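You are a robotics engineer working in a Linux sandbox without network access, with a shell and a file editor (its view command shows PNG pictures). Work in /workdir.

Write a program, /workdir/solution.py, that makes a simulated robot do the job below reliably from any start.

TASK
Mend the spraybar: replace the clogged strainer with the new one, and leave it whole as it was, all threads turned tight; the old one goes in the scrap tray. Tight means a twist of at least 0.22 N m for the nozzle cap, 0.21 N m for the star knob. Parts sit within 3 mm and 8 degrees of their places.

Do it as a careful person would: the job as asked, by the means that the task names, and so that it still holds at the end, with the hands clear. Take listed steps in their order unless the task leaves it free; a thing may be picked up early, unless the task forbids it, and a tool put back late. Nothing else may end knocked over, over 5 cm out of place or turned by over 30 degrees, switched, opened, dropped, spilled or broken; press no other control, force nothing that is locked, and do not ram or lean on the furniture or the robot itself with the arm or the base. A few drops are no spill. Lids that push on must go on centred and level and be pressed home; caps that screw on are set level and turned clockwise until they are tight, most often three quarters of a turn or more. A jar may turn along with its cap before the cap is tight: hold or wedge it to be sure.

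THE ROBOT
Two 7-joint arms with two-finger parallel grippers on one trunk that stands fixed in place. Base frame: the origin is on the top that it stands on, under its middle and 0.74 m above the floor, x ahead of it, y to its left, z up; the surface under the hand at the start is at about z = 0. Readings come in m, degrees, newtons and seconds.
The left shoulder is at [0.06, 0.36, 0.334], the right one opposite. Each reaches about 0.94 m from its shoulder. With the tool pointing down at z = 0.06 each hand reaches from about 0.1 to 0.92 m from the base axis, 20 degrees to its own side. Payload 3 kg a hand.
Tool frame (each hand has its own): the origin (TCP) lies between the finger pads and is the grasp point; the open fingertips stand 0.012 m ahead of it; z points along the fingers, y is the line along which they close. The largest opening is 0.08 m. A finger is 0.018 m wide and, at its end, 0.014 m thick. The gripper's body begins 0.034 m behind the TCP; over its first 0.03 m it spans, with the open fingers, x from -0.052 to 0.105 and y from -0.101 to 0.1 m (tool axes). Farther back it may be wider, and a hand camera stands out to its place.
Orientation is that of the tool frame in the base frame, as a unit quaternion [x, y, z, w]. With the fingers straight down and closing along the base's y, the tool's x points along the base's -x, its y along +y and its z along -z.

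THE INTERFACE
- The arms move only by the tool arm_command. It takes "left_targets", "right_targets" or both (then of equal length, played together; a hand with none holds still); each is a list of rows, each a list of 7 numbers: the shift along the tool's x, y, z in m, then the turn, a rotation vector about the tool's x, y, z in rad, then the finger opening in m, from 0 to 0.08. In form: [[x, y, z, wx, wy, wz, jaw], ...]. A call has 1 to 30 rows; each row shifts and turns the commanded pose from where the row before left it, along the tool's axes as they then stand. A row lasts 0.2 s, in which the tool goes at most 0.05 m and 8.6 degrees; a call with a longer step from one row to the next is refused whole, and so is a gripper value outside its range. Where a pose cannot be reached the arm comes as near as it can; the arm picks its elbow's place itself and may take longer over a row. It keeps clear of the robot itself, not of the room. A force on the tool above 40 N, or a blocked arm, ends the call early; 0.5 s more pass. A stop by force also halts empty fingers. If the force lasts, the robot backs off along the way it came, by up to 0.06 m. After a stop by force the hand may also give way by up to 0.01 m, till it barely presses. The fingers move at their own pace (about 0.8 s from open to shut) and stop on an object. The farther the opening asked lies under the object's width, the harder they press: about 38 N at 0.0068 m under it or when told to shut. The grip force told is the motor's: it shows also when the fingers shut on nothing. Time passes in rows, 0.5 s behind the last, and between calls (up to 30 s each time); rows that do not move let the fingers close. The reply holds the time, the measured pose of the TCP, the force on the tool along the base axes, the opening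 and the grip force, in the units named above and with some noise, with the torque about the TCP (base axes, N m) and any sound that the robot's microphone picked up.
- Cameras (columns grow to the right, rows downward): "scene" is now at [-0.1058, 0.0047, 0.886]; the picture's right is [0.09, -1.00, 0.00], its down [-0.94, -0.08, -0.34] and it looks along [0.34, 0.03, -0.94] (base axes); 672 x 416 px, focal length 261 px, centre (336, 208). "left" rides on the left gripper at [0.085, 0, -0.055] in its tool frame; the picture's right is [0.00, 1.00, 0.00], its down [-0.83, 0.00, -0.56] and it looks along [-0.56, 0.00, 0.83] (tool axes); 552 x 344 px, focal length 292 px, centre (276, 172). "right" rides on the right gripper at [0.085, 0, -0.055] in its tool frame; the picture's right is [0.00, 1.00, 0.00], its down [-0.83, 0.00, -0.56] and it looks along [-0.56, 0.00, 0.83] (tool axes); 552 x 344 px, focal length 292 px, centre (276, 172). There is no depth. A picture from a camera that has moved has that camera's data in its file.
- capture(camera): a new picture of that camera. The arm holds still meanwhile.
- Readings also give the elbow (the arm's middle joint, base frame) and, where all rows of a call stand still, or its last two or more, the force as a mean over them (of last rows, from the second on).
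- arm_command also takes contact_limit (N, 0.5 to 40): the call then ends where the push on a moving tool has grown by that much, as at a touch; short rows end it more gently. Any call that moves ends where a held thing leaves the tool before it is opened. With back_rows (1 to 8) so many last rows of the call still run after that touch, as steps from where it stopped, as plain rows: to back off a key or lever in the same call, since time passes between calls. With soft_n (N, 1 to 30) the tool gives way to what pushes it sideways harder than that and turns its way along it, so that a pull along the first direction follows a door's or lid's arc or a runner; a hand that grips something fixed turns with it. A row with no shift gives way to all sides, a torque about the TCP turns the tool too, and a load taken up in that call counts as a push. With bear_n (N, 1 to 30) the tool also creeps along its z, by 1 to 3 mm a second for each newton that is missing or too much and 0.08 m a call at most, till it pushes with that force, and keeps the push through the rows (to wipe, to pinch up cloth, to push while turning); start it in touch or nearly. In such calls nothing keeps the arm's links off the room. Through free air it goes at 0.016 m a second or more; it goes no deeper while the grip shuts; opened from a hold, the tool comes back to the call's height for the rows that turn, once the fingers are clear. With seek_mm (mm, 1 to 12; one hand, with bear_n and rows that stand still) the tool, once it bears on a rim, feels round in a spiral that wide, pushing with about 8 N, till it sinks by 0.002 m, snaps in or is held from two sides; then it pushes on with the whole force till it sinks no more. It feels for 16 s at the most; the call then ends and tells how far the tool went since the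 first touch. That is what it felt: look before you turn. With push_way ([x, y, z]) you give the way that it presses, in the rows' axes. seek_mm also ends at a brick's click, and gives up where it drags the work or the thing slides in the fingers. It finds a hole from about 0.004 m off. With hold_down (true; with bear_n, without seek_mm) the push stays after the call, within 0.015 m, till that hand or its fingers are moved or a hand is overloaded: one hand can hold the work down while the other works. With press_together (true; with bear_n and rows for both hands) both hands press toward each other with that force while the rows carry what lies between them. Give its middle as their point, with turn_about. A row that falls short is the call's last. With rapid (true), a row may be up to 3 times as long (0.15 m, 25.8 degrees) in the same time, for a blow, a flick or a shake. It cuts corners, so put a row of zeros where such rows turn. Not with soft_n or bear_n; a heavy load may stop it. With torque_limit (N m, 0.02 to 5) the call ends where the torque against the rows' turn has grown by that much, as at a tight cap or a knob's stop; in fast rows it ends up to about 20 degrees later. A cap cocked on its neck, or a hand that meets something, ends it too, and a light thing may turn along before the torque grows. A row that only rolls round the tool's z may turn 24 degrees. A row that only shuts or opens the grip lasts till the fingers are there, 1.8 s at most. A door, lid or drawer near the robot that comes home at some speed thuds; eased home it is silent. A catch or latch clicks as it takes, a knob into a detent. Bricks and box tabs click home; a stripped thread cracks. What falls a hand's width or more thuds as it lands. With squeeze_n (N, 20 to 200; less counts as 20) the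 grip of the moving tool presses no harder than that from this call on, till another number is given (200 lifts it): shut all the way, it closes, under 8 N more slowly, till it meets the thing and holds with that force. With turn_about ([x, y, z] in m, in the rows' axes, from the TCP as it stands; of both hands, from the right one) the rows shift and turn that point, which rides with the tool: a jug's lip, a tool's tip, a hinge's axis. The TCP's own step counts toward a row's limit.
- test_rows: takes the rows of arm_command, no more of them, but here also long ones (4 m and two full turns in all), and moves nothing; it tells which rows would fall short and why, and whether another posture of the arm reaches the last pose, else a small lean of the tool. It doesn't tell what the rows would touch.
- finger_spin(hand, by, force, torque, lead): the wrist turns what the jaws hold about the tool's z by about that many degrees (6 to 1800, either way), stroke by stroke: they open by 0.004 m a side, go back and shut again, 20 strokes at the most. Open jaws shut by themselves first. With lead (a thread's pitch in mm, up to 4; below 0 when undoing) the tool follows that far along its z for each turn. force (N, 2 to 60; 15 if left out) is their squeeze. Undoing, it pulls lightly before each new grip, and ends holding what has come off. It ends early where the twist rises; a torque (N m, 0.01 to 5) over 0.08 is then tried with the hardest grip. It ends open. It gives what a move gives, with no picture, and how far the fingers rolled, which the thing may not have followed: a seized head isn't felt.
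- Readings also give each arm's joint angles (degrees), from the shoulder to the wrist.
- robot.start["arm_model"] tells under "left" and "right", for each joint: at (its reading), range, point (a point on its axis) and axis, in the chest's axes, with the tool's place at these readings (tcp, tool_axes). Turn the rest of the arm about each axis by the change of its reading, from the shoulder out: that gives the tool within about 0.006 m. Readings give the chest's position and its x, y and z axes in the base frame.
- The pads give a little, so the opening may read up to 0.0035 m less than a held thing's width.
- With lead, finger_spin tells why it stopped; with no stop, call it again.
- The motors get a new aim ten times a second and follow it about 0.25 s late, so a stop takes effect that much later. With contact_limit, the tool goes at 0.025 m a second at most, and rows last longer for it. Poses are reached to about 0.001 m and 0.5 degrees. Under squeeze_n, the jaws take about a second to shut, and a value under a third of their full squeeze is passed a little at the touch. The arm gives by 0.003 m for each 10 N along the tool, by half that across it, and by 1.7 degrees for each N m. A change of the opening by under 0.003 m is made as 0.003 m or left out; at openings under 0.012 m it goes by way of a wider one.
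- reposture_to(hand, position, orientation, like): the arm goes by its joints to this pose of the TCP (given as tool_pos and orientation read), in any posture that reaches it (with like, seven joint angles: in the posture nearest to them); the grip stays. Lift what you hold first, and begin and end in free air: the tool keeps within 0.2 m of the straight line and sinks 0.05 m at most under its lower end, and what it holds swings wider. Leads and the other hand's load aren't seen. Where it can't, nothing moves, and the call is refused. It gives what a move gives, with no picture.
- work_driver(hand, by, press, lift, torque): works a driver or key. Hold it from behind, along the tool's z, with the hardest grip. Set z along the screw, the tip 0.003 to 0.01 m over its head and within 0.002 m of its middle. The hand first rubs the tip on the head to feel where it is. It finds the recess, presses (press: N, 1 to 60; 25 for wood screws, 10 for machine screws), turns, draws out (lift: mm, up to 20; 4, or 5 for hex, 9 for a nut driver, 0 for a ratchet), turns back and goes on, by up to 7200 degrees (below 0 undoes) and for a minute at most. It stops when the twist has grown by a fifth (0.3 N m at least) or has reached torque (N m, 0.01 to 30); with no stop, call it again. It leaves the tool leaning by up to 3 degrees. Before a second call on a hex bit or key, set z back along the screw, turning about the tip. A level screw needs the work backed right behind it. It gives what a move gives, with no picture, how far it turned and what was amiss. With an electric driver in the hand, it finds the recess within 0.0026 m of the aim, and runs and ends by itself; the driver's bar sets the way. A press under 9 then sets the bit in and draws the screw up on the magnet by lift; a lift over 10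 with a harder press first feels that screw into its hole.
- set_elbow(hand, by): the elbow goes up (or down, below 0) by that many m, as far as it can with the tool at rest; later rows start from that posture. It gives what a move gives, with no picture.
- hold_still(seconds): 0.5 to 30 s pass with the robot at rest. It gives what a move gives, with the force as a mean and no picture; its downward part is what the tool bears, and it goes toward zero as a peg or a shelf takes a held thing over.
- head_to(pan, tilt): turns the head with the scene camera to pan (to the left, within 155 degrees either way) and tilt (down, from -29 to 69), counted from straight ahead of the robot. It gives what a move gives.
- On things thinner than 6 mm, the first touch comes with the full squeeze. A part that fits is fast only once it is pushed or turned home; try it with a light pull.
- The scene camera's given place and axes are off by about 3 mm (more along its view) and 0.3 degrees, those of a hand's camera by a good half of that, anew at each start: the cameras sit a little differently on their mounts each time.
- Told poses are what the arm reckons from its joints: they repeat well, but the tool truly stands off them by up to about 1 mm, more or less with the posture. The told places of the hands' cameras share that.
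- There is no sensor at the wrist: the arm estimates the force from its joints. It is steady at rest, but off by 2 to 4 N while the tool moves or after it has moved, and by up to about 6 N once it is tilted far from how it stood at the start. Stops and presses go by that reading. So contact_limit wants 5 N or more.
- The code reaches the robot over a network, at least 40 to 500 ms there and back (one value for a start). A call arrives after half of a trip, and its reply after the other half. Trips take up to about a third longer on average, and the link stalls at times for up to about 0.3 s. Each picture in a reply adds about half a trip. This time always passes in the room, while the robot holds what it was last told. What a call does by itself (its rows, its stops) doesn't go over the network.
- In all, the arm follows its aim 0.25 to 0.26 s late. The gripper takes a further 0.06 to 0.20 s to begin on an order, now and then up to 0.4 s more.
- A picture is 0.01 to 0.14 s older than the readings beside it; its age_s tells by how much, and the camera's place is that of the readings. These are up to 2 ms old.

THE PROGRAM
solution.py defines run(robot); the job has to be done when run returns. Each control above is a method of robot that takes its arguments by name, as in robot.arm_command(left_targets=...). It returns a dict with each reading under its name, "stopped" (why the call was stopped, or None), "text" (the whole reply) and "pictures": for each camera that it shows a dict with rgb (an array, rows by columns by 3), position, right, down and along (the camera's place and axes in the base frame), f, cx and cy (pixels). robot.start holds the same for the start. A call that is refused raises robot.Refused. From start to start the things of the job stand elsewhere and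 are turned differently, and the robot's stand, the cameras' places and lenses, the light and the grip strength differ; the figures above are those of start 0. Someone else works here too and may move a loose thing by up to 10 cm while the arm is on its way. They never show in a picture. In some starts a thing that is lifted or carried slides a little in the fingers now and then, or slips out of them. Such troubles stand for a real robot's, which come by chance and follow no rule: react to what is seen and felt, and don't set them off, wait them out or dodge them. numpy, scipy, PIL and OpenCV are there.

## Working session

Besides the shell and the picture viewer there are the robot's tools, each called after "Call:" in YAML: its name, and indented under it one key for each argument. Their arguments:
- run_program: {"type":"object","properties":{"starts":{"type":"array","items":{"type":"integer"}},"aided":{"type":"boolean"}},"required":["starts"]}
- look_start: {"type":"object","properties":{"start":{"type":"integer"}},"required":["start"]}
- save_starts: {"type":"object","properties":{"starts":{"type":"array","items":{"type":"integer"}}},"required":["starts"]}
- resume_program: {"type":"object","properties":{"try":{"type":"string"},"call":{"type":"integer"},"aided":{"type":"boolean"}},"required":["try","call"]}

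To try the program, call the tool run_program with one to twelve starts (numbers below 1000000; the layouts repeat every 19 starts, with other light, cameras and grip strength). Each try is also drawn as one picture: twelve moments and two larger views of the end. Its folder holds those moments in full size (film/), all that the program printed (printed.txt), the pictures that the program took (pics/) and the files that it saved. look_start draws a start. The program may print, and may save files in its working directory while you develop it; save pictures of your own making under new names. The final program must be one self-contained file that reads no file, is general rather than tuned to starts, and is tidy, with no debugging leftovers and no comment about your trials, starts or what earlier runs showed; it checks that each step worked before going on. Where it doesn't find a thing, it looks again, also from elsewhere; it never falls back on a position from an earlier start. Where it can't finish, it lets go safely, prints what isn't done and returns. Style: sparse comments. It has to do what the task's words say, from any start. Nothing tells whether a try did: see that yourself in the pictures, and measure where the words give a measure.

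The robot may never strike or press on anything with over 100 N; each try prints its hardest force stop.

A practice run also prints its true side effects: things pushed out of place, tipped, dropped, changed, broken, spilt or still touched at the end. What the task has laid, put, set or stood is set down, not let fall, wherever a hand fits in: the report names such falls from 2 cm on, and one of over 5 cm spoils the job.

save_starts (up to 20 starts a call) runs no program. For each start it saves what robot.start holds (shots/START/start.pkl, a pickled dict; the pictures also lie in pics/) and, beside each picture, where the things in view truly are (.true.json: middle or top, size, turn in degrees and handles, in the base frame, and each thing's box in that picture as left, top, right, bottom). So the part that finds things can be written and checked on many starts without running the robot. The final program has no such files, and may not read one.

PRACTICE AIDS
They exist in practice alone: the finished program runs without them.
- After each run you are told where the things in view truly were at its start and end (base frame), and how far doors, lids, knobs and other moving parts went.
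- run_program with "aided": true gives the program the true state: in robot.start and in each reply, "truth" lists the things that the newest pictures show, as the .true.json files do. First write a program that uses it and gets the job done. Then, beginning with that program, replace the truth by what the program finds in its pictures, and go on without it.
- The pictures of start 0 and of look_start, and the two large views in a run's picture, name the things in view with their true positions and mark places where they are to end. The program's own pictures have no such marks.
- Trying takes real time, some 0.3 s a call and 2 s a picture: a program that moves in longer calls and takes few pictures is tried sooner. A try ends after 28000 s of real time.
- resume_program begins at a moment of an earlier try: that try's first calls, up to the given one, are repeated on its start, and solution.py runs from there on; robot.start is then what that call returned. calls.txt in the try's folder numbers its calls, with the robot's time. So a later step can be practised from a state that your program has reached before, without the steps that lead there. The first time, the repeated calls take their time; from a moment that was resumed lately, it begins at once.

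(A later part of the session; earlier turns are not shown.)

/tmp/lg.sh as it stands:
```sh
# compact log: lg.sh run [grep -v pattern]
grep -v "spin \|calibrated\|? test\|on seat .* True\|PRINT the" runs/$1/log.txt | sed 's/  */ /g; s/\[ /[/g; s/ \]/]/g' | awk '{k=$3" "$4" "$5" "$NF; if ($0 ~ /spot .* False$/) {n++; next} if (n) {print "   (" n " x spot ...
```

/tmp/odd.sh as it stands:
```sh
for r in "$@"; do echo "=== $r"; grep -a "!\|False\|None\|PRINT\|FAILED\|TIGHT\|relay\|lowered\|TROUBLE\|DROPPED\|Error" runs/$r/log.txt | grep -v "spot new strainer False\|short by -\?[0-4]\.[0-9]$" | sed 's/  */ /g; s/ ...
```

Call:
run_program:
  starts: [222,223,224,225,226,227,228,229,230,231,232,233]
  aided: true

```text
start 222: the program ran to its end; ended at 1452 s after 494 calls; force stops 0; side effects: none; picture: runs/044_start222/film.png
truly, at the start (base frame, m): brass tip middle [0.31, 0.105, 0.09], turned -90.0 degrees; brass tip middle [0.31, 0.015, 0.09], turned -90.0 degrees; nozzle guard middle [0.31, 0.15, 0.089], turned -90.0 degrees; star knob middle [0.31, 0.338, 0.105], turned -90.0 degrees; star knob middle [0.31, -0.038, 0.105], turned -90.0 degrees; scrap tray top [0.31, -0.185, 0.004], turned -90.0 degrees; leaflet middle [0.612, 0.174, 0.133], turned -74.0 degrees; strainer block middle [0.3, 0.44, 0.015], turned -90.0 degrees; scrap tray middle [0.31, -0.185, 0.014], turned -90.0 degrees
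truly, at the end (base frame, m): brass tip middle [0.31, 0.105, 0.09], turned -90.0 degrees; brass tip middle [0.31, 0.015, 0.09], turned -90.0 degrees; nozzle guard middle [0.31, 0.15, 0.089], turned -90.0 degrees; nozzle cap middle [0.31, 0.015, 0.075], turned -90.0 degrees; star knob middle [0.31, 0.338, 0.105], turned 153.0 degrees; star knob middle [0.31, -0.038, 0.105], turned 141.0 degrees; clogged strainer middle [0.335, -0.171, 0.021], turned 165.0 degrees; scrap tray top [0.31, -0.185, 0.004], turned -90.0 degrees; leaflet middle [0.612, 0.174, 0.133], turned -74.0 degrees; strainer block middle [0.3, 0.44, 0.015], turned -90.0 degrees
the right knob slipped out

start 223: the program ran to its end; ended at 1657 s after 766 calls; force stops 0; side effects: none; picture: runs/044_start223/film.png
truly, at the start (base frame, m): new strainer middle [0.108, 0.258, 0.017], turned -23.0 degrees; brass tip middle [0.21, -0.135, 0.09], turned -90.0 degrees; nozzle guard middle [0.21, 0.0, 0.089], turned -90.0 degrees; nozzle cap middle [0.21, 0.135, 0.075], turned -90.0 degrees; nozzle cap middle [0.21, 0.045, 0.075], turned -90.0 degrees; nozzle cap middle [0.21, -0.045, 0.075], turned -90.0 degrees; nozzle cap middle [0.21, -0.135, 0.075], turned -90.0 degrees; star knob middle [0.21, 0.188, 0.105], turned -90.0 degrees; star knob middle [0.21, -0.188, 0.105], turned -90.0 degrees; penetrating oil can middle [0.64, -0.55, 0.099], turned -96.0 degrees; leaflet middle [0.525, 0.039, 0.133], turned -102.0 degrees; scrap tray middle [0.21, -0.335, 0.014], turned -90.0 degrees
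truly, at the end (base frame, m): brass tip middle [0.21, 0.045, 0.09], turned -91.0 degrees; brass tip middle [0.21, -0.045, 0.09], turned -90.0 degrees; brass tip middle [0.21, -0.135, 0.09], turned -90.0 degrees; nozzle guard middle [0.21, -0.001, 0.089], turned -90.0 degrees; nozzle cap middle [0.21, 0.135, 0.075], turned -90.0 degrees; nozzle cap middle [0.21, 0.045, 0.075], turned -100.0 degrees; nozzle cap middle [0.21, -0.045, 0.075], turned -90.0 degrees; nozzle cap middle [0.21, -0.135, 0.075], turned -90.0 degrees; star knob middle [0.341, 0.199, 0.009], turned 26.0 degrees; star knob middle [0.34, -0.22, 0.009], turned 1.0 degrees; clogged strainer middle [0.234, -0.335, 0.021], turned 59.0 degrees; scrap tray top [0.21, -0.335, 0.004], turned -90.0 degrees; leaflet middle [0.525, 0.039, 0.133], turned -102.0 degrees; scrap tray middle [0.21, -0.335, 0.014], turned -90.0 degrees
Stopped: could not bring the left knob to its place. Not done: fit the left knob; fit the right knob

start 224: the program ran to its end; ended at 1600 s after 555 calls; force stops 0; side effects: none; picture: runs/044_start224/film.png
truly, at the start (base frame, m): new strainer middle [0.403, 0.206, 0.017], turned 113.0 degrees; brass tip middle [0.31, 0.105, 0.09], turned -90.0 degrees; brass tip middle [0.31, 0.015, 0.09], turned -90.0 degrees; nozzle guard middle [0.31, 0.15, 0.089], turned -90.0 degrees; star knob middle [0.31, 0.338, 0.105], turned -90.0 degrees; star knob middle [0.31, -0.038, 0.105], turned -90.0 degrees; scrap tray top [0.31, -0.185, 0.004], turned -90.0 degrees; leaflet middle [0.662, 0.131, 0.133], turned -81.0 degrees; strainer block middle [0.3, 0.44, 0.015], turned -90.0 degrees
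truly, at the end (base frame, m): brass tip middle [0.31, 0.194, 0.09], turned 176.0 degrees; brass tip middle [0.31, 0.105, 0.09], turned -90.0 degrees; brass tip middle [0.31, 0.015, 0.09], turned -90.0 degrees; nozzle guard middle [0.31, 0.149, 0.089], turned -90.0 degrees; nozzle cap middle [0.31, 0.015, 0.075], turned -90.0 degrees; star knob middle [0.31, 0.338, 0.105], turned 62.0 degrees; star knob middle [0.31, -0.038, 0.105], turned -64.0 degrees; clogged strainer middle [0.337, -0.185, 0.021], turned -135.0 degrees; scrap tray top [0.31, -0.185, 0.004], turned -90.0 degrees; leaflet middle [0.662, 0.131, 0.133], turned -81.0 degrees; strainer block middle [0.3, 0.44, 0.015], turned -90.0 degrees
the guard slipped out
the left knob slipped out

start 225: the program ran to its end; ended at 1407 s after 413 calls; force stops 0; side effects: none; picture: runs/044_start225/film.png
truly, at the start (base frame, m): brass tip middle [0.26, 0.135, 0.09], turned -90.0 degrees; new strainer middle [0.198, 0.191, 0.017], turned 49.0 degrees; brass tip middle [0.26, 0.045, 0.09], turned -90.0 degrees; brass tip middle [0.26, -0.045, 0.09], turned -90.0 degrees; brass tip middle [0.26, -0.135, 0.09], turned -90.0 degrees; nozzle guard middle [0.26, 0.0, 0.089], turned -90.0 degrees; nozzle cap middle [0.26, 0.135, 0.075], turned -90.0 degrees; nozzle cap middle [0.26, 0.045, 0.075], turned -90.0 degrees; nozzle cap middle [0.26, -0.045, 0.075], turned -90.0 degrees; nozzle cap middle [0.26, -0.135, 0.075], turned -90.0 degrees; star knob middle [0.26, 0.188, 0.105], turned -90.0 degrees; star knob middle [0.26, -0.188, 0.105], turned -90.0 degrees; leaflet middle [0.501, -0.066, 0.133], turned -75.0 degrees; penetrating oil can middle [0.69, -0.55, 0.099], turned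 -96.0 degrees; thread tape box middle [0.69, 0.52, 0.045], turned -86.0 degrees; strainer block middle [0.25, 0.29, 0.015], turned -90.0 degrees
truly, at the end (base frame, m): brass tip middle [0.26, 0.135, 0.09], turned -90.0 degrees; brass tip middle [0.261, 0.045, 0.09], turned -60.0 degrees; brass tip middle [0.26, -0.045, 0.09], turned -90.0 degrees; brass tip middle [0.26, -0.135, 0.09], turned -90.0 degrees; nozzle guard middle [0.261, 0.0, 0.089], turned -90.0 degrees; nozzle cap middle [0.26, 0.135, 0.075], turned -90.0 degrees; nozzle cap middle [0.26, 0.045, 0.075], turned -29.0 degrees; nozzle cap middle [0.26, -0.045, 0.075], turned -90.0 degrees; nozzle cap middle [0.26, -0.135, 0.075], turned -90.0 degrees; star knob middle [0.26, 0.188, 0.105], turned 113.0 degrees; star knob middle [0.26, -0.188, 0.105], turned 30.0 degrees; clogged strainer middle [0.258, -0.336, 0.021], turned -120.0 degrees; scrap tray top [0.26, -0.335, 0.004], turned -90.0 degrees; strainer block middle [0.25, 0.29, 0.015], turned -90.0 degrees; leaflet middle [0.501, -0.066, 0.133], turned -75.0 degrees

start 226: the program ran to its end; ended at 1384 s after 403 calls; force stops 0; side effects: none; picture: runs/044_start226/film.png
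truly, at the start (base frame, m): new strainer middle [0.362, 0.009, 0.017], turned -93.0 degrees; brass tip middle [0.31, 0.005, 0.09], turned -90.0 degrees; brass tip middle [0.31, -0.085, 0.09], turned -90.0 degrees; nozzle guard middle [0.31, 0.05, 0.089], turned -90.0 degrees; star knob middle [0.31, 0.238, 0.105], turned -90.0 degrees; star knob middle [0.31, -0.138, 0.105], turned -90.0 degrees; scrap tray top [0.31, -0.285, 0.004], turned -90.0 degrees; leaflet middle [0.544, -0.045, 0.133], turned -80.0 degrees; strainer block middle [0.3, 0.34, 0.015], turned -90.0 degrees
truly, at the end (base frame, m): brass tip middle [0.31, -0.085, 0.09], turned -90.0 degrees; nozzle guard middle [0.31, 0.049, 0.089], turned -90.0 degrees; nozzle cap middle [0.31, -0.085, 0.075], turned -90.0 degrees; star knob middle [0.31, -0.138, 0.105], turned -8.0 degrees; clogged strainer middle [0.31, -0.287, 0.021], turned -31.0 degrees; scrap tray top [0.31, -0.285, 0.004], turned -90.0 degrees

start 227: the program ran to its end; ended at 1555 s after 407 calls; force stops 0; side effects: none; picture: runs/044_start227/film.png
truly, at the start (base frame, m): nozzle guard middle [0.26, 0.2, 0.089], turned -90.0 degrees; star knob middle [0.26, 0.388, 0.105], turned -90.0 degrees; star knob middle [0.26, 0.012, 0.105], turned -90.0 degrees; scrap tray top [0.26, -0.135, 0.004], turned -90.0 degrees; leaflet middle [0.458, 0.281, 0.133], turned -78.0 degrees; penetrating oil can middle [0.69, -0.35, 0.099], turned -96.0 degrees; thread tape box middle [0.69, 0.72, 0.045], turned -86.0 degrees
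truly, at the end (base frame, m): brass tip middle [0.26, 0.065, 0.09], turned -90.0 degrees; nozzle guard middle [0.26, 0.201, 0.089], turned -90.0 degrees; nozzle cap middle [0.26, 0.065, 0.075], turned -90.0 degrees; star knob middle [0.26, 0.388, 0.105], turned -117.0 degrees; star knob middle [0.26, 0.012, 0.105], turned -36.0 degrees; clogged strainer middle [0.284, -0.115, 0.021], turned -59.0 degrees; scrap tray top [0.26, -0.135, 0.004], turned -90.0 degrees; leaflet middle [0.458, 0.281, 0.133], turned -78.0 degrees
the cap slipped out

start 228: the program ran to its end; ended at 1406 s after 443 calls; force stops 0; side effects: none; picture: runs/044_start228/film.png
truly, at the start (base frame, m): new strainer middle [0.202, 0.363, 0.017], turned 37.0 degrees; nozzle guard middle [0.21, 0.0, 0.089], turned -90.0 degrees; star knob middle [0.21, 0.188, 0.105], turned -90.0 degrees; star knob middle [0.21, -0.188, 0.105], turned -90.0 degrees; scrap tray top [0.21, -0.335, 0.004], turned -90.0 degrees; penetrating oil can middle [0.64, -0.55, 0.099], turned -96.0 degrees; leaflet middle [0.454, 0.014, 0.133], turned -78.0 degrees; thread tape box middle [0.64, 0.52, 0.045], turned -86.0 degrees
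truly, at the end (base frame, m): brass tip middle [0.21, -0.135, 0.09], turned -90.0 degrees; nozzle guard middle [0.209, 0.001, 0.089], turned -90.0 degrees; nozzle cap middle [0.21, -0.135, 0.075], turned -90.0 degrees; star knob middle [0.21, 0.188, 0.105], turned -148.0 degrees; star knob middle [0.21, -0.188, 0.105], turned 25.0 degrees; clogged strainer middle [0.232, -0.336, 0.021], turned 59.0 degrees; scrap tray top [0.21, -0.335, 0.004], turned -90.0 degrees; leaflet middle [0.454, 0.014, 0.133], turned -78.0 degrees; strainer block middle [0.2, 0.29, 0.015], turned -90.0 degrees

start 229: the program ran to its end; ended at 1475 s after 412 calls; force stops 0; side effects: none; picture: runs/044_start229/film.png
truly, at the start (base frame, m): brass tip middle [0.31, 0.235, 0.09], turned -90.0 degrees; new strainer middle [0.236, 0.432, 0.017], turned -127.0 degrees; brass tip middle [0.31, 0.145, 0.09], turned -90.0 degrees; brass tip middle [0.31, 0.055, 0.09], turned -90.0 degrees; brass tip middle [0.31, -0.035, 0.09], turned -90.0 degrees; nozzle guard middle [0.31, 0.1, 0.089], turned -90.0 degrees; nozzle cap middle [0.31, 0.235, 0.075], turned -90.0 degrees; nozzle cap middle [0.31, 0.145, 0.075], turned -90.0 degrees; nozzle cap middle [0.31, 0.055, 0.075], turned -90.0 degrees; nozzle cap middle [0.31, -0.035, 0.075], turned -90.0 degrees; star knob middle [0.31, 0.288, 0.105], turned -90.0 degrees; star knob middle [0.31, -0.088, 0.105], turned -90.0 degrees; leaflet middle [0.523, 0.137, 0.133], turned -101.0 degrees; scrap tray middle [0.31, -0.235, 0.014], turned -90.0 degrees; penetrating oil can middle [0.74, -0.45, 0.099], turned -96.0 degrees; thread tape box middle [0.74, 0.62, 0.045], turned -86.0 degrees
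truly, at the end (base frame, m): brass tip middle [0.31, 0.235, 0.09], turned -90.0 degrees; brass tip middle [0.31, 0.145, 0.09], turned 144.0 degrees; brass tip middle [0.31, 0.055, 0.09], turned -90.0 degrees; brass tip middle [0.31, -0.035, 0.09], turned -90.0 degrees; nozzle guard middle [0.311, 0.101, 0.089], turned -90.0 degrees; nozzle cap middle [0.31, 0.235, 0.075], turned -90.0 degrees; nozzle cap middle [0.31, 0.145, 0.075], turned -73.0 degrees; nozzle cap middle [0.31, 0.055, 0.075], turned -90.0 degrees; nozzle cap middle [0.31, -0.035, 0.075], turned -90.0 degrees; star knob middle [0.31, 0.288, 0.105], turned -18.0 degrees; star knob middle [0.31, -0.088, 0.105], turned -151.0 degrees; clogged strainer middle [0.337, -0.24, 0.021], turned -120.0 degrees; scrap tray top [0.31, -0.235, 0.004], turned -90.0 degrees; leaflet middle [0.523, 0.137, 0.133], turned -101.0 degrees; strainer block middle [0.3, 0.39, 0.015], turned -90.0 degrees

start 230: the program ran to its end; ended at 1368 s after 429 calls; force stops 0; side effects: none; picture: runs/044_start230/film.png
truly, at the start (base frame, m): brass tip middle [0.31, 0.235, 0.09], turned -90.0 degrees; new strainer middle [0.268, 0.469, 0.017], turned -134.0 degrees; brass tip middle [0.31, 0.145, 0.09], turned -90.0 degrees; brass tip middle [0.31, 0.055, 0.09], turned -90.0 degrees; nozzle guard middle [0.31, 0.1, 0.089], turned -90.0 degrees; star knob middle [0.31, 0.288, 0.105], turned -90.0 degrees; star knob middle [0.31, -0.088, 0.105], turned -90.0 degrees; scrap tray top [0.31, -0.235, 0.004], turned -90.0 degrees; leaflet middle [0.529, -0.025, 0.133], turned -96.0 degrees; strainer block middle [0.3, 0.39, 0.015], turned -90.0 degrees; penetrating oil can middle [0.74, -0.45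, 0.099], turned -96.0 degrees; scrap tray middle [0.31, -0.235, 0.014], turned -90.0 degrees
truly, at the end (base frame, m): brass tip middle [0.31, 0.235, 0.09], turned -90.0 degrees; brass tip middle [0.31, 0.146, 0.09], turned -90.0 degrees; brass tip middle [0.31, 0.055, 0.09], turned -90.0 degrees; brass tip middle [0.31, -0.035, 0.09], turned -90.0 degrees; nozzle guard middle [0.309, 0.101, 0.089], turned -90.0 degrees; nozzle cap middle [0.31, 0.055, 0.075], turned -90.0 degrees; nozzle cap middle [0.31, -0.035, 0.075], turned -90.0 degrees; star knob middle [0.31, 0.288, 0.105], turned -137.0 degrees; star knob middle [0.31, -0.088, 0.105], turned -93.0 degrees; clogged strainer middle [0.335, -0.234, 0.021], turned -120.0 degrees; scrap tray top [0.31, -0.235, 0.004], turned -90.0 degrees; leaflet middle [0.529, -0.025, 0.133], turned -96.0 degrees; strainer block middle [0.3, 0.39, 0.015], turned -90.0 degrees
the cap slipped out

start 231: the program ran to its end; ended at 1872 s after 491 calls; force stops 0; side effects: none; picture: runs/044_start231/film.png
truly, at the start (base frame, m): brass tip middle [0.21, 0.185, 0.09], turned -90.0 degrees; new strainer middle [0.108, 0.195, 0.017], turned 68.0 degrees; brass tip middle [0.21, 0.095, 0.09], turned -90.0 degrees; brass tip middle [0.21, 0.005, 0.09], turned -90.0 degrees; brass tip middle [0.21, -0.085, 0.09], turned -90.0 degrees; nozzle guard middle [0.21, 0.05, 0.089], turned -90.0 degrees; star knob middle [0.21, 0.238, 0.105], turned -90.0 degrees; star knob middle [0.21, -0.138, 0.105], turned -90.0 degrees; scrap tray top [0.21, -0.285, 0.004], turned -90.0 degrees; penetrating oil can middle [0.64, -0.5, 0.099], turned -96.0 degrees; thread tape box middle [0.64, 0.57, 0.045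], turned -86.0 degrees; leaflet middle [0.503, -0.023, 0.133], turned -90.0 degrees
truly, at the end (base frame, m): brass tip middle [0.21, 0.185, 0.09], turned -90.0 degrees; brass tip middle [0.209, 0.095, 0.09], turned 64.0 degrees; brass tip middle [0.21, -0.085, 0.09], turned -90.0 degrees; nozzle guard middle [0.21, 0.049, 0.089], turned -90.0 degrees; nozzle cap middle [0.21, -0.085, 0.075], turned -90.0 degrees; star knob middle [0.21, 0.238, 0.105], turned 60.0 degrees; star knob middle [0.21, -0.138, 0.105], turned -140.0 degrees; clogged strainer middle [0.232, -0.27, 0.021], turned -151.0 degrees; scrap tray top [0.21, -0.285, 0.004], turned -90.0 degrees; leaflet middle [0.503, -0.023, 0.133], turned -90.0 degrees; strainer block middle [0.2, 0.34, 0.015], turned -90.0 degrees

start 232: the program ran to its end; ended at 1517 s after 761 calls; force stops 0; side effects: none; picture: runs/044_start232/film.png
truly, at the start (base frame, m): new strainer middle [0.21, 0.078, 0.017], turned 91.0 degrees; brass tip middle [0.31, 0.145, 0.09], turned -90.0 degrees; brass tip middle [0.31, 0.055, 0.09], turned -90.0 degrees; brass tip middle [0.31, -0.035, 0.09], turned -90.0 degrees; nozzle guard middle [0.31, 0.1, 0.089], turned -90.0 degrees; star knob middle [0.31, 0.288, 0.105], turned -90.0 degrees; star knob middle [0.31, -0.088, 0.105], turned -90.0 degrees; scrap tray top [0.31, -0.235, 0.004], turned -90.0 degrees; strainer block middle [0.3, 0.39, 0.015], turned -90.0 degrees; leaflet middle [0.635, 0.126, 0.133], turned -71.0 degrees; thread tape box middle [0.74, 0.62, 0.045], turned -86.0 degrees
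truly, at the end (base frame, m): brass tip middle [0.31, 0.235, 0.09], turned -90.0 degrees; brass tip middle [0.31, 0.145, 0.09], turned -45.0 degrees; brass tip middle [0.31, 0.055, 0.09], turned -90.0 degrees; brass tip middle [0.31, -0.035, 0.09], turned -90.0 degrees; nozzle guard middle [0.31, 0.099, 0.089], turned -90.0 degrees; nozzle cap middle [0.31, -0.035, 0.075], turned -90.0 degrees; star knob middle [0.199, 0.199, 0.009], turned 96.0 degrees; star knob middle [0.441, -0.08, 0.009], turned -29.0 degrees; clogged strainer middle [0.336, -0.235, 0.021], turned -119.0 degrees; scrap tray top [0.31, -0.235, 0.004], turned -90.0 degrees; scrap tray middle [0.31, -0.235, 0.014], turned -90.0 degrees
Stopped: could not bring the left knob to its place. Not done: fit the left knob; fit the right knob

start 233: the program ran to its end; ended at 1984 s after 463 calls; force stops 0; side effects: none; picture: runs/044_start233/film.png
truly, at the start (base frame, m): new strainer middle [0.183, 0.314, 0.017], turned 159.0 degrees; brass tip middle [0.21, -0.085, 0.09], turned -90.0 degrees; nozzle guard middle [0.21, 0.05, 0.089], turned -90.0 degrees; nozzle cap middle [0.21, 0.185, 0.075], turned -90.0 degrees; nozzle cap middle [0.21, 0.095, 0.075], turned -90.0 degrees; nozzle cap middle [0.21, 0.005, 0.075], turned -90.0 degrees; nozzle cap middle [0.21, -0.085, 0.075], turned -90.0 degrees; star knob middle [0.21, 0.238, 0.105], turned -90.0 degrees; star knob middle [0.21, -0.138, 0.105], turned -90.0 degrees; penetrating oil can middle [0.64, -0.5, 0.099], turned -96.0 degrees; leaflet middle [0.454, 0.132, 0.133], turned -99.0 degrees; scrap tray middle [0.21, -0.285, 0.014], turned -90.0 degrees
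truly, at the end (base frame, m): brass tip middle [0.21, 0.005, 0.09], turned -90.0 degrees; brass tip middle [0.21, -0.085, 0.09], turned -90.0 degrees; nozzle guard middle [0.21, 0.049, 0.089], turned -90.0 degrees; nozzle cap middle [0.21, 0.185, 0.075], turned -90.0 degrees; nozzle cap middle [0.21, 0.095, 0.075], turned 64.0 degrees; nozzle cap middle [0.21, 0.005, 0.075], turned -90.0 degrees; nozzle cap middle [0.21, -0.085, 0.075], turned -90.0 degrees; star knob middle [0.21, 0.238, 0.105], turned 122.0 degrees; star knob middle [0.21, -0.138, 0.105], turned -8.0 degrees; clogged strainer middle [0.206, -0.288, 0.021], turned 0.0 degrees; scrap tray top [0.21, -0.285, 0.004], turned -90.0 degrees; leaflet middle [0.454, 0.132, 0.133], turned -99.0 degrees; strainer block middle [0.196, 0.373, 0.015], turned -70.0 degrees
the guard slipped out
```

```bash
cd /workdir && for r in 044_start223 044_start232; do echo "=== $r"; sh /tmp/lg.sh $r 170 | sed -n '/STEP 10/,$p' | head -26; done
```

```text
=== 044_start223
[339 1024] == STEP 10 fit the guard
[342 1037] hover guard ('r [0.418 -0.522 0.05] yaw 90 tilt 0 roll 0', 'jaw 0.062', '', '')
[343 1037] spot guard True [0.421 -0.522 0.] err [0.4 -0.4 0.] lean 0/0
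[355 1060] hold guard r [0.208 -0. 0.136] yaw 90 tilt -0 roll -0 op 0.0497 dz 0.2 err [0.7 -0.3 -0.3] lean 0/0
[364 1074] == STEP 11 fit the left knob
[366 1080] hover left knob ('r [0.341 0.201 0.051] yaw -30 tilt 0 roll -0', 'jaw 0.043', '', '')
[367 1080] spot left knob True [0.34 0.201 0.] err [-0.3 -0.7 0.] lean 0/0
[375 1092] SEAT FAILED left knob
[384 1106] hold left knob r [0.34 0.201 0.034] yaw -30 tilt 0 roll -0 op 0.0311 dz 0.8 err [-0.1 0. 0.1] lean 0/0
[393 1118] spot left knob True [0.341 0.2 0.] err [-0. 0.1 0.] lean 0/0
[395 1122] hover left knob ('r [0.34 0.2 0.051] yaw -30 tilt -0 roll 0', 'jaw 0.043', '', '')
[396 1122] spot left knob True [0.341 0.2 0.] err [-0. 0.1 0.] lean 0/0
[404 1133] SEAT FAILED left knob
[413 1146] hold left knob r [0.341 0.2 0.031] yaw -31 tilt -0 roll 0 op 0.0311 dz -0.3 err [-0.2 -0.7 0.3] lean 0/0
[422 1159] spot left knob True [0.341 0.2 0.] err [0.2 -0.1 0.] lean 0/0
[424 1162] hover left knob ('r [0.341 0.2 0.05] yaw -30 tilt -0 roll 0', 'jaw 0.043', '', '')
[425 1162] spot left knob True [0.341 0.2 0.] err [0.3 0. 0.] lean 0/0
[430 1170] SEAT FAILED left knob
[439 1184] hold left knob r [0.341 0.2 0.031] yaw -30 tilt -0 roll 0 op 0.0311 dz -0.2 err [-0.6 0.4 -0.2] lean 0/0
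[448 1196] spot left knob True [0.34 0.201 0.] err [0.5 0.2 0.] lean 0/0
[450 1200] hover left knob ('r [0.34 0.2 0.05] yaw -30 tilt -0 roll 0', 'jaw 0.043', '', '')
[451 1200] spot left knob True [0.34 0.201 0.] err [0.4 0.2 0.] lean 0/0
[459 1211] SEAT FAILED left knob
[468 1226] hold left knob r [0.34 0.2 0.032] yaw -30 tilt 0 roll -0 op 0.0311 dz 0.1 err [0.5 -0.4 -0.4] lean 0/0
[477 1238] spot left knob True [0.34 0.2 0.] err [-0.5 -0.5 0.] lean 0/0
[479 1241] hover left knob ('r [0.34 0.2 0.051] yaw -30 tilt -0 roll -0', 'jaw 0.043', '', '')
=== 044_start232
[402 1021] == STEP 10 fit the guard
[404 1026] hover guard ('r [0.52 -0.2 0.052] yaw 90 tilt 0 roll 0', 'jaw 0.062', '', '')
[405 1026] spot guard True [0.52 -0.2 0.] err [-0.3 -0.4 0.] lean 0/0
[416 1040] hold guard r [0.31 0.098 0.138] yaw 90 tilt -1 roll 0 op 0.0496 dz 4.4 err [-0.4 -0.3 -1.4] lean 0/0
[425 1051] == STEP 11 fit the left knob
[427 1056] hover left knob ('r [0.202 0.2 0.05] yaw 0 tilt -0 roll -0', 'jaw 0.043', '', '')
[428 1056] spot left knob True [0.202 0.201 0.] err [-1.8 -1. 0.] lean 0/0
[436 1064] SEAT FAILED left knob
[440 1076] hold left knob r [0.2 0.2 0.032] yaw 0 tilt 0 roll 0 op 0.0315 dz -0.2 err [-1.7 -0.8 -0.5] lean 0/0
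[449 1086] spot left knob True [0.2 0.2 0.] err [-0.8 -0.4 0.] lean 0/0
[451 1088] hover left knob ('r [0.2 0.2 0.051] yaw 0 tilt 0 roll 0', 'jaw 0.043', '', '')
[452 1088] spot left knob True [0.2 0.201 0.] err [-0.8 -0.5 0.] lean 0/0
[460 1097] SEAT FAILED left knob
[464 1108] hold left knob r [0.202 0.2 0.033] yaw -0 tilt 0 roll -0 op 0.0313 dz 0.0 err [-0.4 -0.7 -1.2] lean 0/0
[473 1118] spot left knob True [0.201 0.201 0.] err [-2.1 -1.4 0.] lean 0/0
[475 1120] hover left knob ('r [0.201 0.2 0.051] yaw -0 tilt 0 roll -0', 'jaw 0.043', '', '')
[476 1120] spot left knob True [0.2 0.201 0.] err [-1.2 -1.2 0.] lean 0/0
[484 1128] SEAT FAILED left knob
[488 1140] hold left knob r [0.2 0.2 0.032] yaw -1 tilt 0 roll 0 op 0.0313 dz -0.7 err [-0.7 -0.5 -1.] lean 0/0
[497 1150] spot left knob True [0.201 0.2 0.] err [-1.6 -1.1 0.] lean 0/0
[499 1152] hover left knob ('r [0.2 0.2 0.05] yaw -1 tilt 0 roll -0', 'jaw 0.043', '', '')
[500 1152] spot left knob True [0.201 0.2 0.] err [-1.8 -1.3 0.] lean 0/0
[508 1161] SEAT FAILED left knob
[512 1173] hold left knob r [0.2 0.2 0.033] yaw -0 tilt 0 roll 0 op 0.0313 dz 0.2 err [-1.5 -1.1 -0.6] lean 0/0
[521 1182] spot left knob True [0.201 0.2 0.] err [-1.5 -1.1 0.] lean 0/0
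[523 1184] hover left knob ('r [0.2 0.2 0.051] yaw -1 tilt 0 roll -0', 'jaw 0.043', '', '')
```

```bash
cd /workdir && sh /tmp/odd.sh 044_start222 044_start224 044_start225 044_start226 044_start227 044_start228 044_start229 044_start230 044_start231 044_start233 | cut -c1-150 | head -90
```

```text
=== 044_start222
[58 260] ! follow go ['stopped in row 12 (left hand): the held thing left the tool; 
[58 263] PRINT the right knob slipped out
      5 [62 267] spot right knob False
[270 783] lowered new strainer short by 22.3
[272 783] ! follow seat ['the right tool went since the first touch: [0.0, -0.0015, 0.0]', 'stopped in row 3 (right hand): it sank and bears again, or
[377 1145] hover right knob ('r [0.374 -0.058 0.059] yaw 114 tilt -27 roll 11', 'jaw 0.042', 'TIGHT', 'relay')
      5 [378 1145] spot right knob False
[395 1170] hover right knob ('r [0.373 -0.059 0.059] yaw 109 tilt -27 roll 11', 'jaw 0.041', 'TIGHT', 'relay')
[396 1170] spot right knob False
[425 1204] hover right knob ('r [0.451 -0.154 0.054] yaw 97 tilt -28 roll -0', 'jaw 0.043', '', 'relay')
=== 044_start224
[320 965] ! follow move ['stopped in row 2 (right hand): the held thing left the tool; 
[320 966] PRINT the guard slipped out
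[350 1016] lowered guard short by 5.0
[367 1032] ! follow go ['heard: thud', 'stopped in row 9 (right hand): the held thing left the tool; 
[367 1035] PRINT the left knob slipped out
[371 1038] hover left knob None
[383 1073] hover left knob ('r [0.227 0.25 0.052] yaw 16 tilt -8 roll 0', 'jaw 0.043', '', 'relay')
[416 1115] hover left knob ('r [0.16 0.092 0.053] yaw -96 tilt -27 roll -0', 'jaw 0.043', '', 'relay')
[446 1149] hover left knob ('r [0.449 -0.189 0.054] yaw 56 tilt -21 roll -0', 'jaw 0.043', '', 'relay')
=== 044_start225
=== 044_start226
=== 044_start227
[175 782] ! follow go ['stopped in row 7 (right hand): the held thing left the tool; 
[175 784] PRINT the cap slipped out
[250 895] lowered new strainer short by 5.8
[352 1130] ! follow seat ['the right tool went since the first touch: [0.0, 0.0, -0.0001]', 'stopped in row 3 (right hand): it sank and bears again, o
=== 044_start228
[293 819] hover cap ('r [0.118 0.101 0.058] yaw 0 tilt 8 roll 0', 'jaw 0.046', '', 'relay')
[364 982] lowered guard short by 11.1
[366 982] ! follow seat ['the right tool went since the first touch: [-0.0008, 0.0028, 0.0]', 'stopped in row 3 (right hand): it sank and bears again,
=== 044_start229
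[281 812] ! follow seat ['the right tool went since the first touch: [0.0025, -0.0019, -0.0051]', 'stopped in row 3 (right hand): it sank and bears ag
=== 044_start230
[170 642] ! follow go ['stopped in row 24 (right hand): the held thing left the tool; 
[170 649] PRINT the cap slipped out
[280 786] hover cap ('r [0.256 0.143 0.059] yaw 1 tilt -21 roll 0', 'jaw 0.046', '', 'relay')
=== 044_start231
[284 974] spot tip False
[289 983] hover tip ('r [0.27 0.145 0.052] yaw 19 tilt 45 roll 0', 'jaw 0.025', '', 'relay')
=== 044_start233
[148 761] ! follow go ['stopped in row 11 (right hand): the held thing left the tool; 
[148 764] PRINT the guard slipped out
[252 988] hover new strainer ('r [0.189 0.308 0.072] yaw 123 tilt -15 roll 12', 'jaw 0.031', 'TIGHT', 'relay')
```

```bash
cd /workdir; ls; wc -l dev/*.py; cat dev/build.sh
```

```text
dev
pics
runs
shots
solution.py
start0
   141 dev/arm.py
    86 dev/fake.py
   271 dev/find.py
   102 dev/grip.py
   778 dev/job.py
   130 dev/kin.py
    12 dev/layouts.py
  1790 dev/lib.py
   113 dev/log.py
    11 dev/mont.py
    17 dev/ortho.py
    16 dev/ov.py
   133 dev/parts.py
   153 dev/room.py
    82 dev/view.py
    10 dev/x_drop.py
     5 dev/x_guard.py
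     2 dev/x_res.py
  3852 total
cd /workdir/dev && cat kin.py view.py arm.py parts.py find.py room.py grip.py job.py > lib.py && cp lib.py ../solution.py
[ "$1" = final ] || cat log.py $1 >> ../solution.py
python -m pyflakes lib.py 2>/dev/null; python -c "import lib"
```

```bash
cd /workdir/dev; cat kin.py view.py arm.py
```

```text
from contextlib import suppress
from dataclasses import dataclass, replace
from functools import partial
from itertools import combinations, islice, permutations
from typing import NamedTuple

import cv2
import numpy as np
from scipy.ndimage import maximum_filter1d
from scipy.optimize import least_squares
from scipy.spatial.transform import Rotation

UP = np.array([0.0, 0.0, 1.0])


def unit(v):
    return np.asarray(v, float) / np.linalg.norm(v)


def turn(vector):
    return Rotation.from_rotvec(vector).as_matrix()


def turn_of(matrix):
    return Rotation.from_matrix(matrix).as_rotvec()


def about_z(degrees):
    return turn(np.multiply.outer(np.radians(degrees), UP))


def about_x(degrees):
    return turn(np.multiply.outer(np.radians(degrees), [1.0, 0.0, 0.0]))


def about_y(degrees):
    return turn(np.multiply.outer(np.radians(degrees), [0.0, 1.0, 0.0]))


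def heading(vector):
    return np.degrees(np.arctan2(vector[1], vector[0]))


def apart(a, b):
    """The level distance between points."""
    return np.linalg.norm((np.asarray(a) - b)[..., :2], axis=-1)


def facing(yaw, tilt=0.0):
    """Tool axes: fingers down, the camera looking toward yaw; tilt > 0 swings the camera up."""
    return about_z(yaw) @ np.diag([-1.0, 1.0, -1.0]) @ about_y(tilt)


def swing(a, b):
    """The angle between orientations, in degrees."""
    return np.degrees(np.linalg.norm(turn_of(a @ b.T), axis=-1))


def wrap(degrees):
    return (degrees + 180.0) % 360.0 - 180.0


class Chain:
    """Forward and inverse kinematics of one arm, for many poses at once; angles in degrees."""

    def __init__(self, start, name):
        model = start['arm_model'][name]
        chest, axes = np.array(start['chest position']), np.array(start['chest axes'])
        self.side = 1 if name == 'left' else -1
        self.at = np.array(model['at'])
        self.low, self.high = np.array(model['range']).T
        self.points = chest + np.array(model['point']) @ axes
        self.axes = np.array([unit(a) for a in np.array(model['axis']) @ axes])
        self.tcp = chest + np.array(model['tcp']) @ axes
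        self.tool = Rotation.from_matrix((np.array(model['tool_axes']) @ axes).T).as_matrix()
        self.shoulder = self.points[0]

    def forward(self, q):
        q = np.radians(np.atleast_2d(q) - self.at)
        R, t = np.tile(np.eye(3), (len(q), 1, 1)), np.zeros((len(q), 3))
        points, axes = [], []
        for k in range(7):
            points.append(t + R @ self.points[k])
            axes.append(R @ self.axes[k])
            R = R @ turn(q[:, k:k + 1] * self.axes[k])
            t = points[-1] - R @ self.points[k]
        return t + R @ self.tcp, R @ self.tool, np.stack(points, 1), np.stack(axes, 1)

    def bearing(self, p):
        d = np.atleast_2d(p) - self.shoulder
        return np.degrees(np.arctan2(d[:, 1], d[:, 0]))

    def seed(self, p, R):
        """The plain elbow-up posture nearest to each pose."""
        bearing = self.bearing(p)
        yaw = np.degrees(np.arctan2(-R[:, 0, 1], R[:, 1, 1]))
        middle = (self.low[6] + self.high[6]) / 2
        q = np.tile([0.0, 20.0, 0.0, 120.0, 0.0, 40.0, 0.0], (len(bearing), 1))
        q[:, 0] = -self.side * bearing
        q[:, 6] = middle + wrap(self.side * (yaw - bearing) - middle)
        return q

    def inverse(self, p, R, q=None, margin=5.0):
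        """Joint angles for each pose, and whether they reach it."""
        p, R = np.atleast_2d(p), np.reshape(R, (-1, 3, 3))
        q = self.seed(p, R) if q is None else np.array(np.broadcast_to(q, (len(p), 7)), float)
        low, high = self.low + margin, self.high - margin
        high[2] = max(50.0, np.abs(q[:, 2]).max() + 5)
        low[2] = -high[2]
        weight = np.ones((len(p), 7))
        for _ in range(40):
            at, axes_now, points, axes = self.forward(q)
            miss = np.hstack([p - at, 0.3 * turn_of(R @ axes_now.transpose(0, 2, 1))])
            good = np.linalg.norm(miss, axis=1) < 5e-4
            if good.all():
                break
            J = np.concatenate([np.cross(axes, at[:, None] - points), 0.3 * axes], 2) * weight[..., None]
            gain = np.linalg.solve(J.transpose(0, 2, 1) @ J + 2e-4 * np.eye(6), miss[..., None])
            step = np.degrees((J @ gain)[..., 0]) * weight
            q += step / np.maximum(1.0, np.abs(step).max(1, keepdims=True) / 15.0)
            weight = np.where((q < low) | (q > high), 0.2, np.minimum(1.0, weight * 1.3))
            q = np.clip(q, low, high)
        return q, good

    def trace(self, p, R, q):
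        """Joint angles along a track of poses, each posture following from the one before."""
        track = [q]
        for pose in zip(p, R):
            track.append(self.inverse(*pose, track[-1], margin=1.0)[0][0])
        return np.array(track[1:])


# Hue range in degrees and least saturation, after balancing on the grey bench.
COLOURS = {
    'red': (-14, 9, 0.40),
    'orange': (9, 27, 0.62),
    'wood': (14, 33, 0.24),
    'brown': (12, 38, 0.16),
    'gold': (33, 66, 0.27),
    'blue': (200, 238, 0.33),
}


class View:
    """One picture with its camera; `mount` corrects the camera's told place and turn."""

    def __init__(self, picture, gain=None, mount=np.zeros(6)):
        rgb = np.asarray(picture['rgb'], np.float32)
        self.gain = self.balance(rgb) if gain is None else gain
        self.rgb = cv2.GaussianBlur(rgb, (0, 0), 0.7) * np.float32(self.gain / 255)
        self.hue, _, self.value = cv2.split(cv2.cvtColor(self.rgb, cv2.COLOR_RGB2HSV))
        self.white = self.rgb.min(2)
        self.saturation = (self.value - self.white) / (self.value + 0.03)
        self.f = picture['f']
        self.centre = np.array([picture['cx'], picture['cy']]) - 0.5
        self.told_at = np.array(picture['position'], float)
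        self.told_axes = Rotation.from_matrix(
            np.array([picture['right'], picture['down'], picture['along']]).T).as_matrix()
        self.remount(mount)

    @staticmethod
    def balance(rgb):
        pixels = rgb[::3, ::3].reshape(-1, 3) + 1.0
        pixels = pixels[(pixels.min(1) > 30) & (pixels.max(1) < 235)]
        ratios = np.log(pixels / pixels[:, 1:2])
        grey = np.median(ratios, 0)
        for _ in range(3):
            grey = np.median(ratios[np.abs(ratios - grey).max(1) < 0.08], 0)
        return np.exp(-grey)

    def remount(self, mount):
        self.at = self.told_at + self.told_axes @ mount[:3]
        self.axes = self.told_axes @ turn(mount[3:])

    def project(self, points):
        seen = (np.asarray(points) - self.at) @ self.axes
        return self.centre + self.f * seen[..., :2] / np.maximum(seen[..., 2:], 1e-3)

    def on_level(self, pixels, z):
        flat = (np.asarray(pixels, float) - self.centre) / self.f
        rays = np.concatenate([flat, np.ones_like(flat[..., :1])], -1) @ self.axes.T
        return self.at + rays * (z - self.at[2]) / np.minimum(rays[..., 2:], -1e-3)

    def inside(self, pixels, border=2):
        return ((pixels >= border) & (pixels <= np.array(self.hue.shape[::-1]) - 1 - border)).all(-1)

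    @staticmethod
    def lookup(image, pixels):
        grid = np.float32(pixels.clip(-9, 9999)).reshape(len(pixels), -1, 2)
        values = cv2.remap(image, grid, None, cv2.INTER_LINEAR, borderMode=cv2.BORDER_REPLICATE)
        return values.reshape(pixels.shape[:-1] + image.shape[2:])

    def mask(self, colour):
        low, high, least = COLOURS[colour]
        mask = ((self.hue - low) % 360 < high - low) & (self.saturation > least)
        chroma = (self.value - self.white) * mask
        return mask & (chroma > 0.42 * cv2.dilate(chroma, np.ones((5, 5), np.uint8)))

    def masks(self, colour):
        if colour in COLOURS:
            return [self.mask(colour)]
        around = cv2.medianBlur(np.uint8(255 * self.value.clip(0, 1)), 151) / 255
        dull = (self.saturation < 0.3) | (self.value < 0.3 * around)
        return [(self.value < share * around) & dull for share in (0.5, 0.62, 0.74)]

    def patches(self, colour, window=True, least=12):
        """Outlines of the patches of a colour, as pixels."""
        kernel = np.ones((3, 3), np.uint8)
        closed = [cv2.morphologyEx(np.uint8(mask & window), cv2.MORPH_CLOSE, kernel) for mask in self.masks(colour)]
        outlines = [outline for mask in closed
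                    for outline in cv2.findContours(mask, cv2.RETR_EXTERNAL, cv2.CHAIN_APPROX_NONE)[0]]
        return [outline[:, 0].astype(float) for outline in outlines if cv2.contourArea(outline) >= least]


CAMERA_AT = np.array([0.085, 0.0, -0.055])
CAMERA_ALONG = unit([-0.561, 0.0, 0.828])
HOVER = 0.035
READY_JOINTS = [25.0, -35.0, 0.0, 150.0, 0.0, 65.0, -20.0]
PARKED_JOINTS = [15.0, -20.0, -90.0, 120.0, -22.0, 75.0, -45.0]


class Trouble(Exception):
    """A step that did not work."""


class Arm:
    """One arm: its readings and the pose that it was last told."""

    def __init__(self, robot, name):
        self.robot, self.name = robot, name
        self.chain = Chain(robot.start, name)
        self.ready = [v[0] for v in self.chain.forward(READY_JOINTS)[:2]]
        self.note(robot.start)
        self.told = self.p, self.R
        self.jaw = self.opening
        self.gain = self.mount = None
        self.knocks = 0

    def note(self, reply):
        def read(key):
            return np.array(reply[f'{self.name}_{key}'])
        self.reply = reply
        self.p, self.R = read('tool_pos'), Rotation.from_quat(read('orientation')).as_matrix()
        self.q = read('joint angles')
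        self.opening, self.squeeze = float(read('opening')), float(read('finger_force'))
        return reply

    @property
    def yaw(self):
        return heading([self.R[1, 1], -self.R[0, 1]])

    @property
    def back(self):
        """Upward along the faces of the jaws."""
        across = self.told[1][:, 1]
        return unit(UP - across[2] * across)

    def rows(self, poses, step):
        p0, R0 = self.told
        rows = []
        for p, R in poses:
            spin = turn_of(R0.T @ R)
            sinking = min(p0[2], 0.2) - p[2]
            count = int(max(np.linalg.norm(p - p0) / step, sinking / 0.013, np.linalg.norm(spin) / np.radians(8.3))) + 1
            for k in range(count):
                shift = (R0 @ turn(spin * k / count)).T @ (p - p0) / count
                rows.append([float(v) for v in (*shift, *(spin / count), self.jaw)])
            p0, R0 = p, R
        return rows

    def can_follow(self, poses):
        """Asks the robot whether the poses are all in reach and clear of its own body."""
        poses = [poses[k] for k in np.unique(np.linspace(0, len(poses) - 1, 30).round().astype(int))]
        rows = [[float(v) for v in (*(R0.T @ (p - p0)), *turn_of(R0.T @ R), self.jaw)]
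                for (p0, R0), (p, R) in zip([self.told, *poses], poses)]
        try:
            return 'fall short' not in self.robot.test_rows(**{f'{self.name}_targets': rows})['text']
        except self.robot.Refused:
            return False

    def follow(self, poses, step=0.045, jaw=None, rest=0, **options):
        """Runs through the poses; tells whether the last one was reached without a stop."""
        if jaw is not None:
            self.jaw = float(np.clip(jaw, 0.0, 0.08))
        rows = self.rows(poses, step) + [[0.0] * 6 + [self.jaw]] * rest
        for k in range(0, len(rows), 30):
            reply = self.note(self.robot.arm_command(**{f'{self.name}_targets': rows[k:k + 30]}, **options))
            if reply['stopped'] or 'out of reach' in reply['text']:
                self.told = self.p, self.R
                self.knocks += 'passed its limit' in reply['text']
                return False
        self.told = poses[-1]
        return True

    def move(self, p, R=None, **options):
        return self.follow([(np.array(p, float), self.told[1] if R is None else R)], **options)

    def shift(self, by, **options):
        return self.move(self.told[0] + by, **options)

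    def withdraw(self):
        p, R = self.told
        return self.follow([(p + HOVER / 2 * (self.back + k * UP), R) for k in (0, 1)], step=0.012)

    def settle(self, p, R, within=0.0004):
        """Moves through free air to the pose and takes out what is left of the error."""
        reached = self.move(p, R, step=0.02)
        for _ in range(3):
            if not reached or max(np.linalg.norm(self.p - p), 0.12 * np.linalg.norm(turn_of(self.R.T @ R))) < within:
                break
            self.told = self.p, self.R
            reached = self.move(p, R)
        return reached

    def posture(self, joints):
        p, R = (v[0] for v in self.chain.forward(joints)[:2])
        self.note(self.robot.reposture_to(hand=self.name, position=p.tolist(), like=list(joints),
                                          orientation=Rotation.from_matrix(R).as_quat().tolist()))
        self.told = (self.p, self.R) if self.reply['stopped'] else (p, R)

    def spin(self, **options):
        reply = self.note(self.robot.finger_spin(hand=self.name, **options))
        self.told = self.p, self.R
        self.jaw = 0.0 if self.squeeze > 5 else self.opening
        return reply

    def look(self):
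        picture = self.robot.capture(camera=self.name)['pictures'][self.name]
        view = View(picture, self.gain, np.zeros(6) if self.mount is None else self.mount)
        self.gain = view.gain
        return view

    def sweep(self, p1, R1, q1, via=None):
        """Poses along arcs round the shoulder, rolling the way that the last joint allows; with a via, only there."""
        (p0, R0), hub = self.told, self.chain.shoulder
        swing = self.chain.bearing(p1)[0] - self.chain.bearing(p0)[0]
        roll = self.chain.side * (q1[6] - self.q[6]) + swing
        change = R1 @ R0.T
        roll += wrap(heading([change[0, 0] + change[1, 1], change[1, 0] - change[0, 1]]) - roll)
        lean = turn_of(R0.T @ about_z(-roll) @ R1)
        stops = [(p0, 0), (p1, 1)] if via is None else [(p0, 0), (via, 0), (via, 1), (p1, 1)]
        keys = np.array([[apart(p, hub), self.chain.bearing(p)[0], share] for p, share in stops])
        track = [keys[:1]]
        for a, b in zip(keys, keys[1:]):
            r, bearing, share = np.abs(b - a)
            degrees = bearing + share * (abs(roll - swing) + np.degrees(np.linalg.norm(lean)))
            count = int(max(np.hypot(r, np.radians(bearing) * b[0]) / 0.025, degrees / 8.0)) + 1
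            track.append(np.linspace(a, b, count + 1)[1:])
        r, bearing, share = np.vstack(track).T
        p = hub + r[:, None] * about_z(bearing)[:, :, 0]
        p[[0, -1]] = p0, p1
        R = about_z(bearing - bearing[0] + share * (roll - swing)) @ R0 @ turn(share[:, None] * lean)
        return p, R, self.q + share[:, None] * (q1 - self.q)
```

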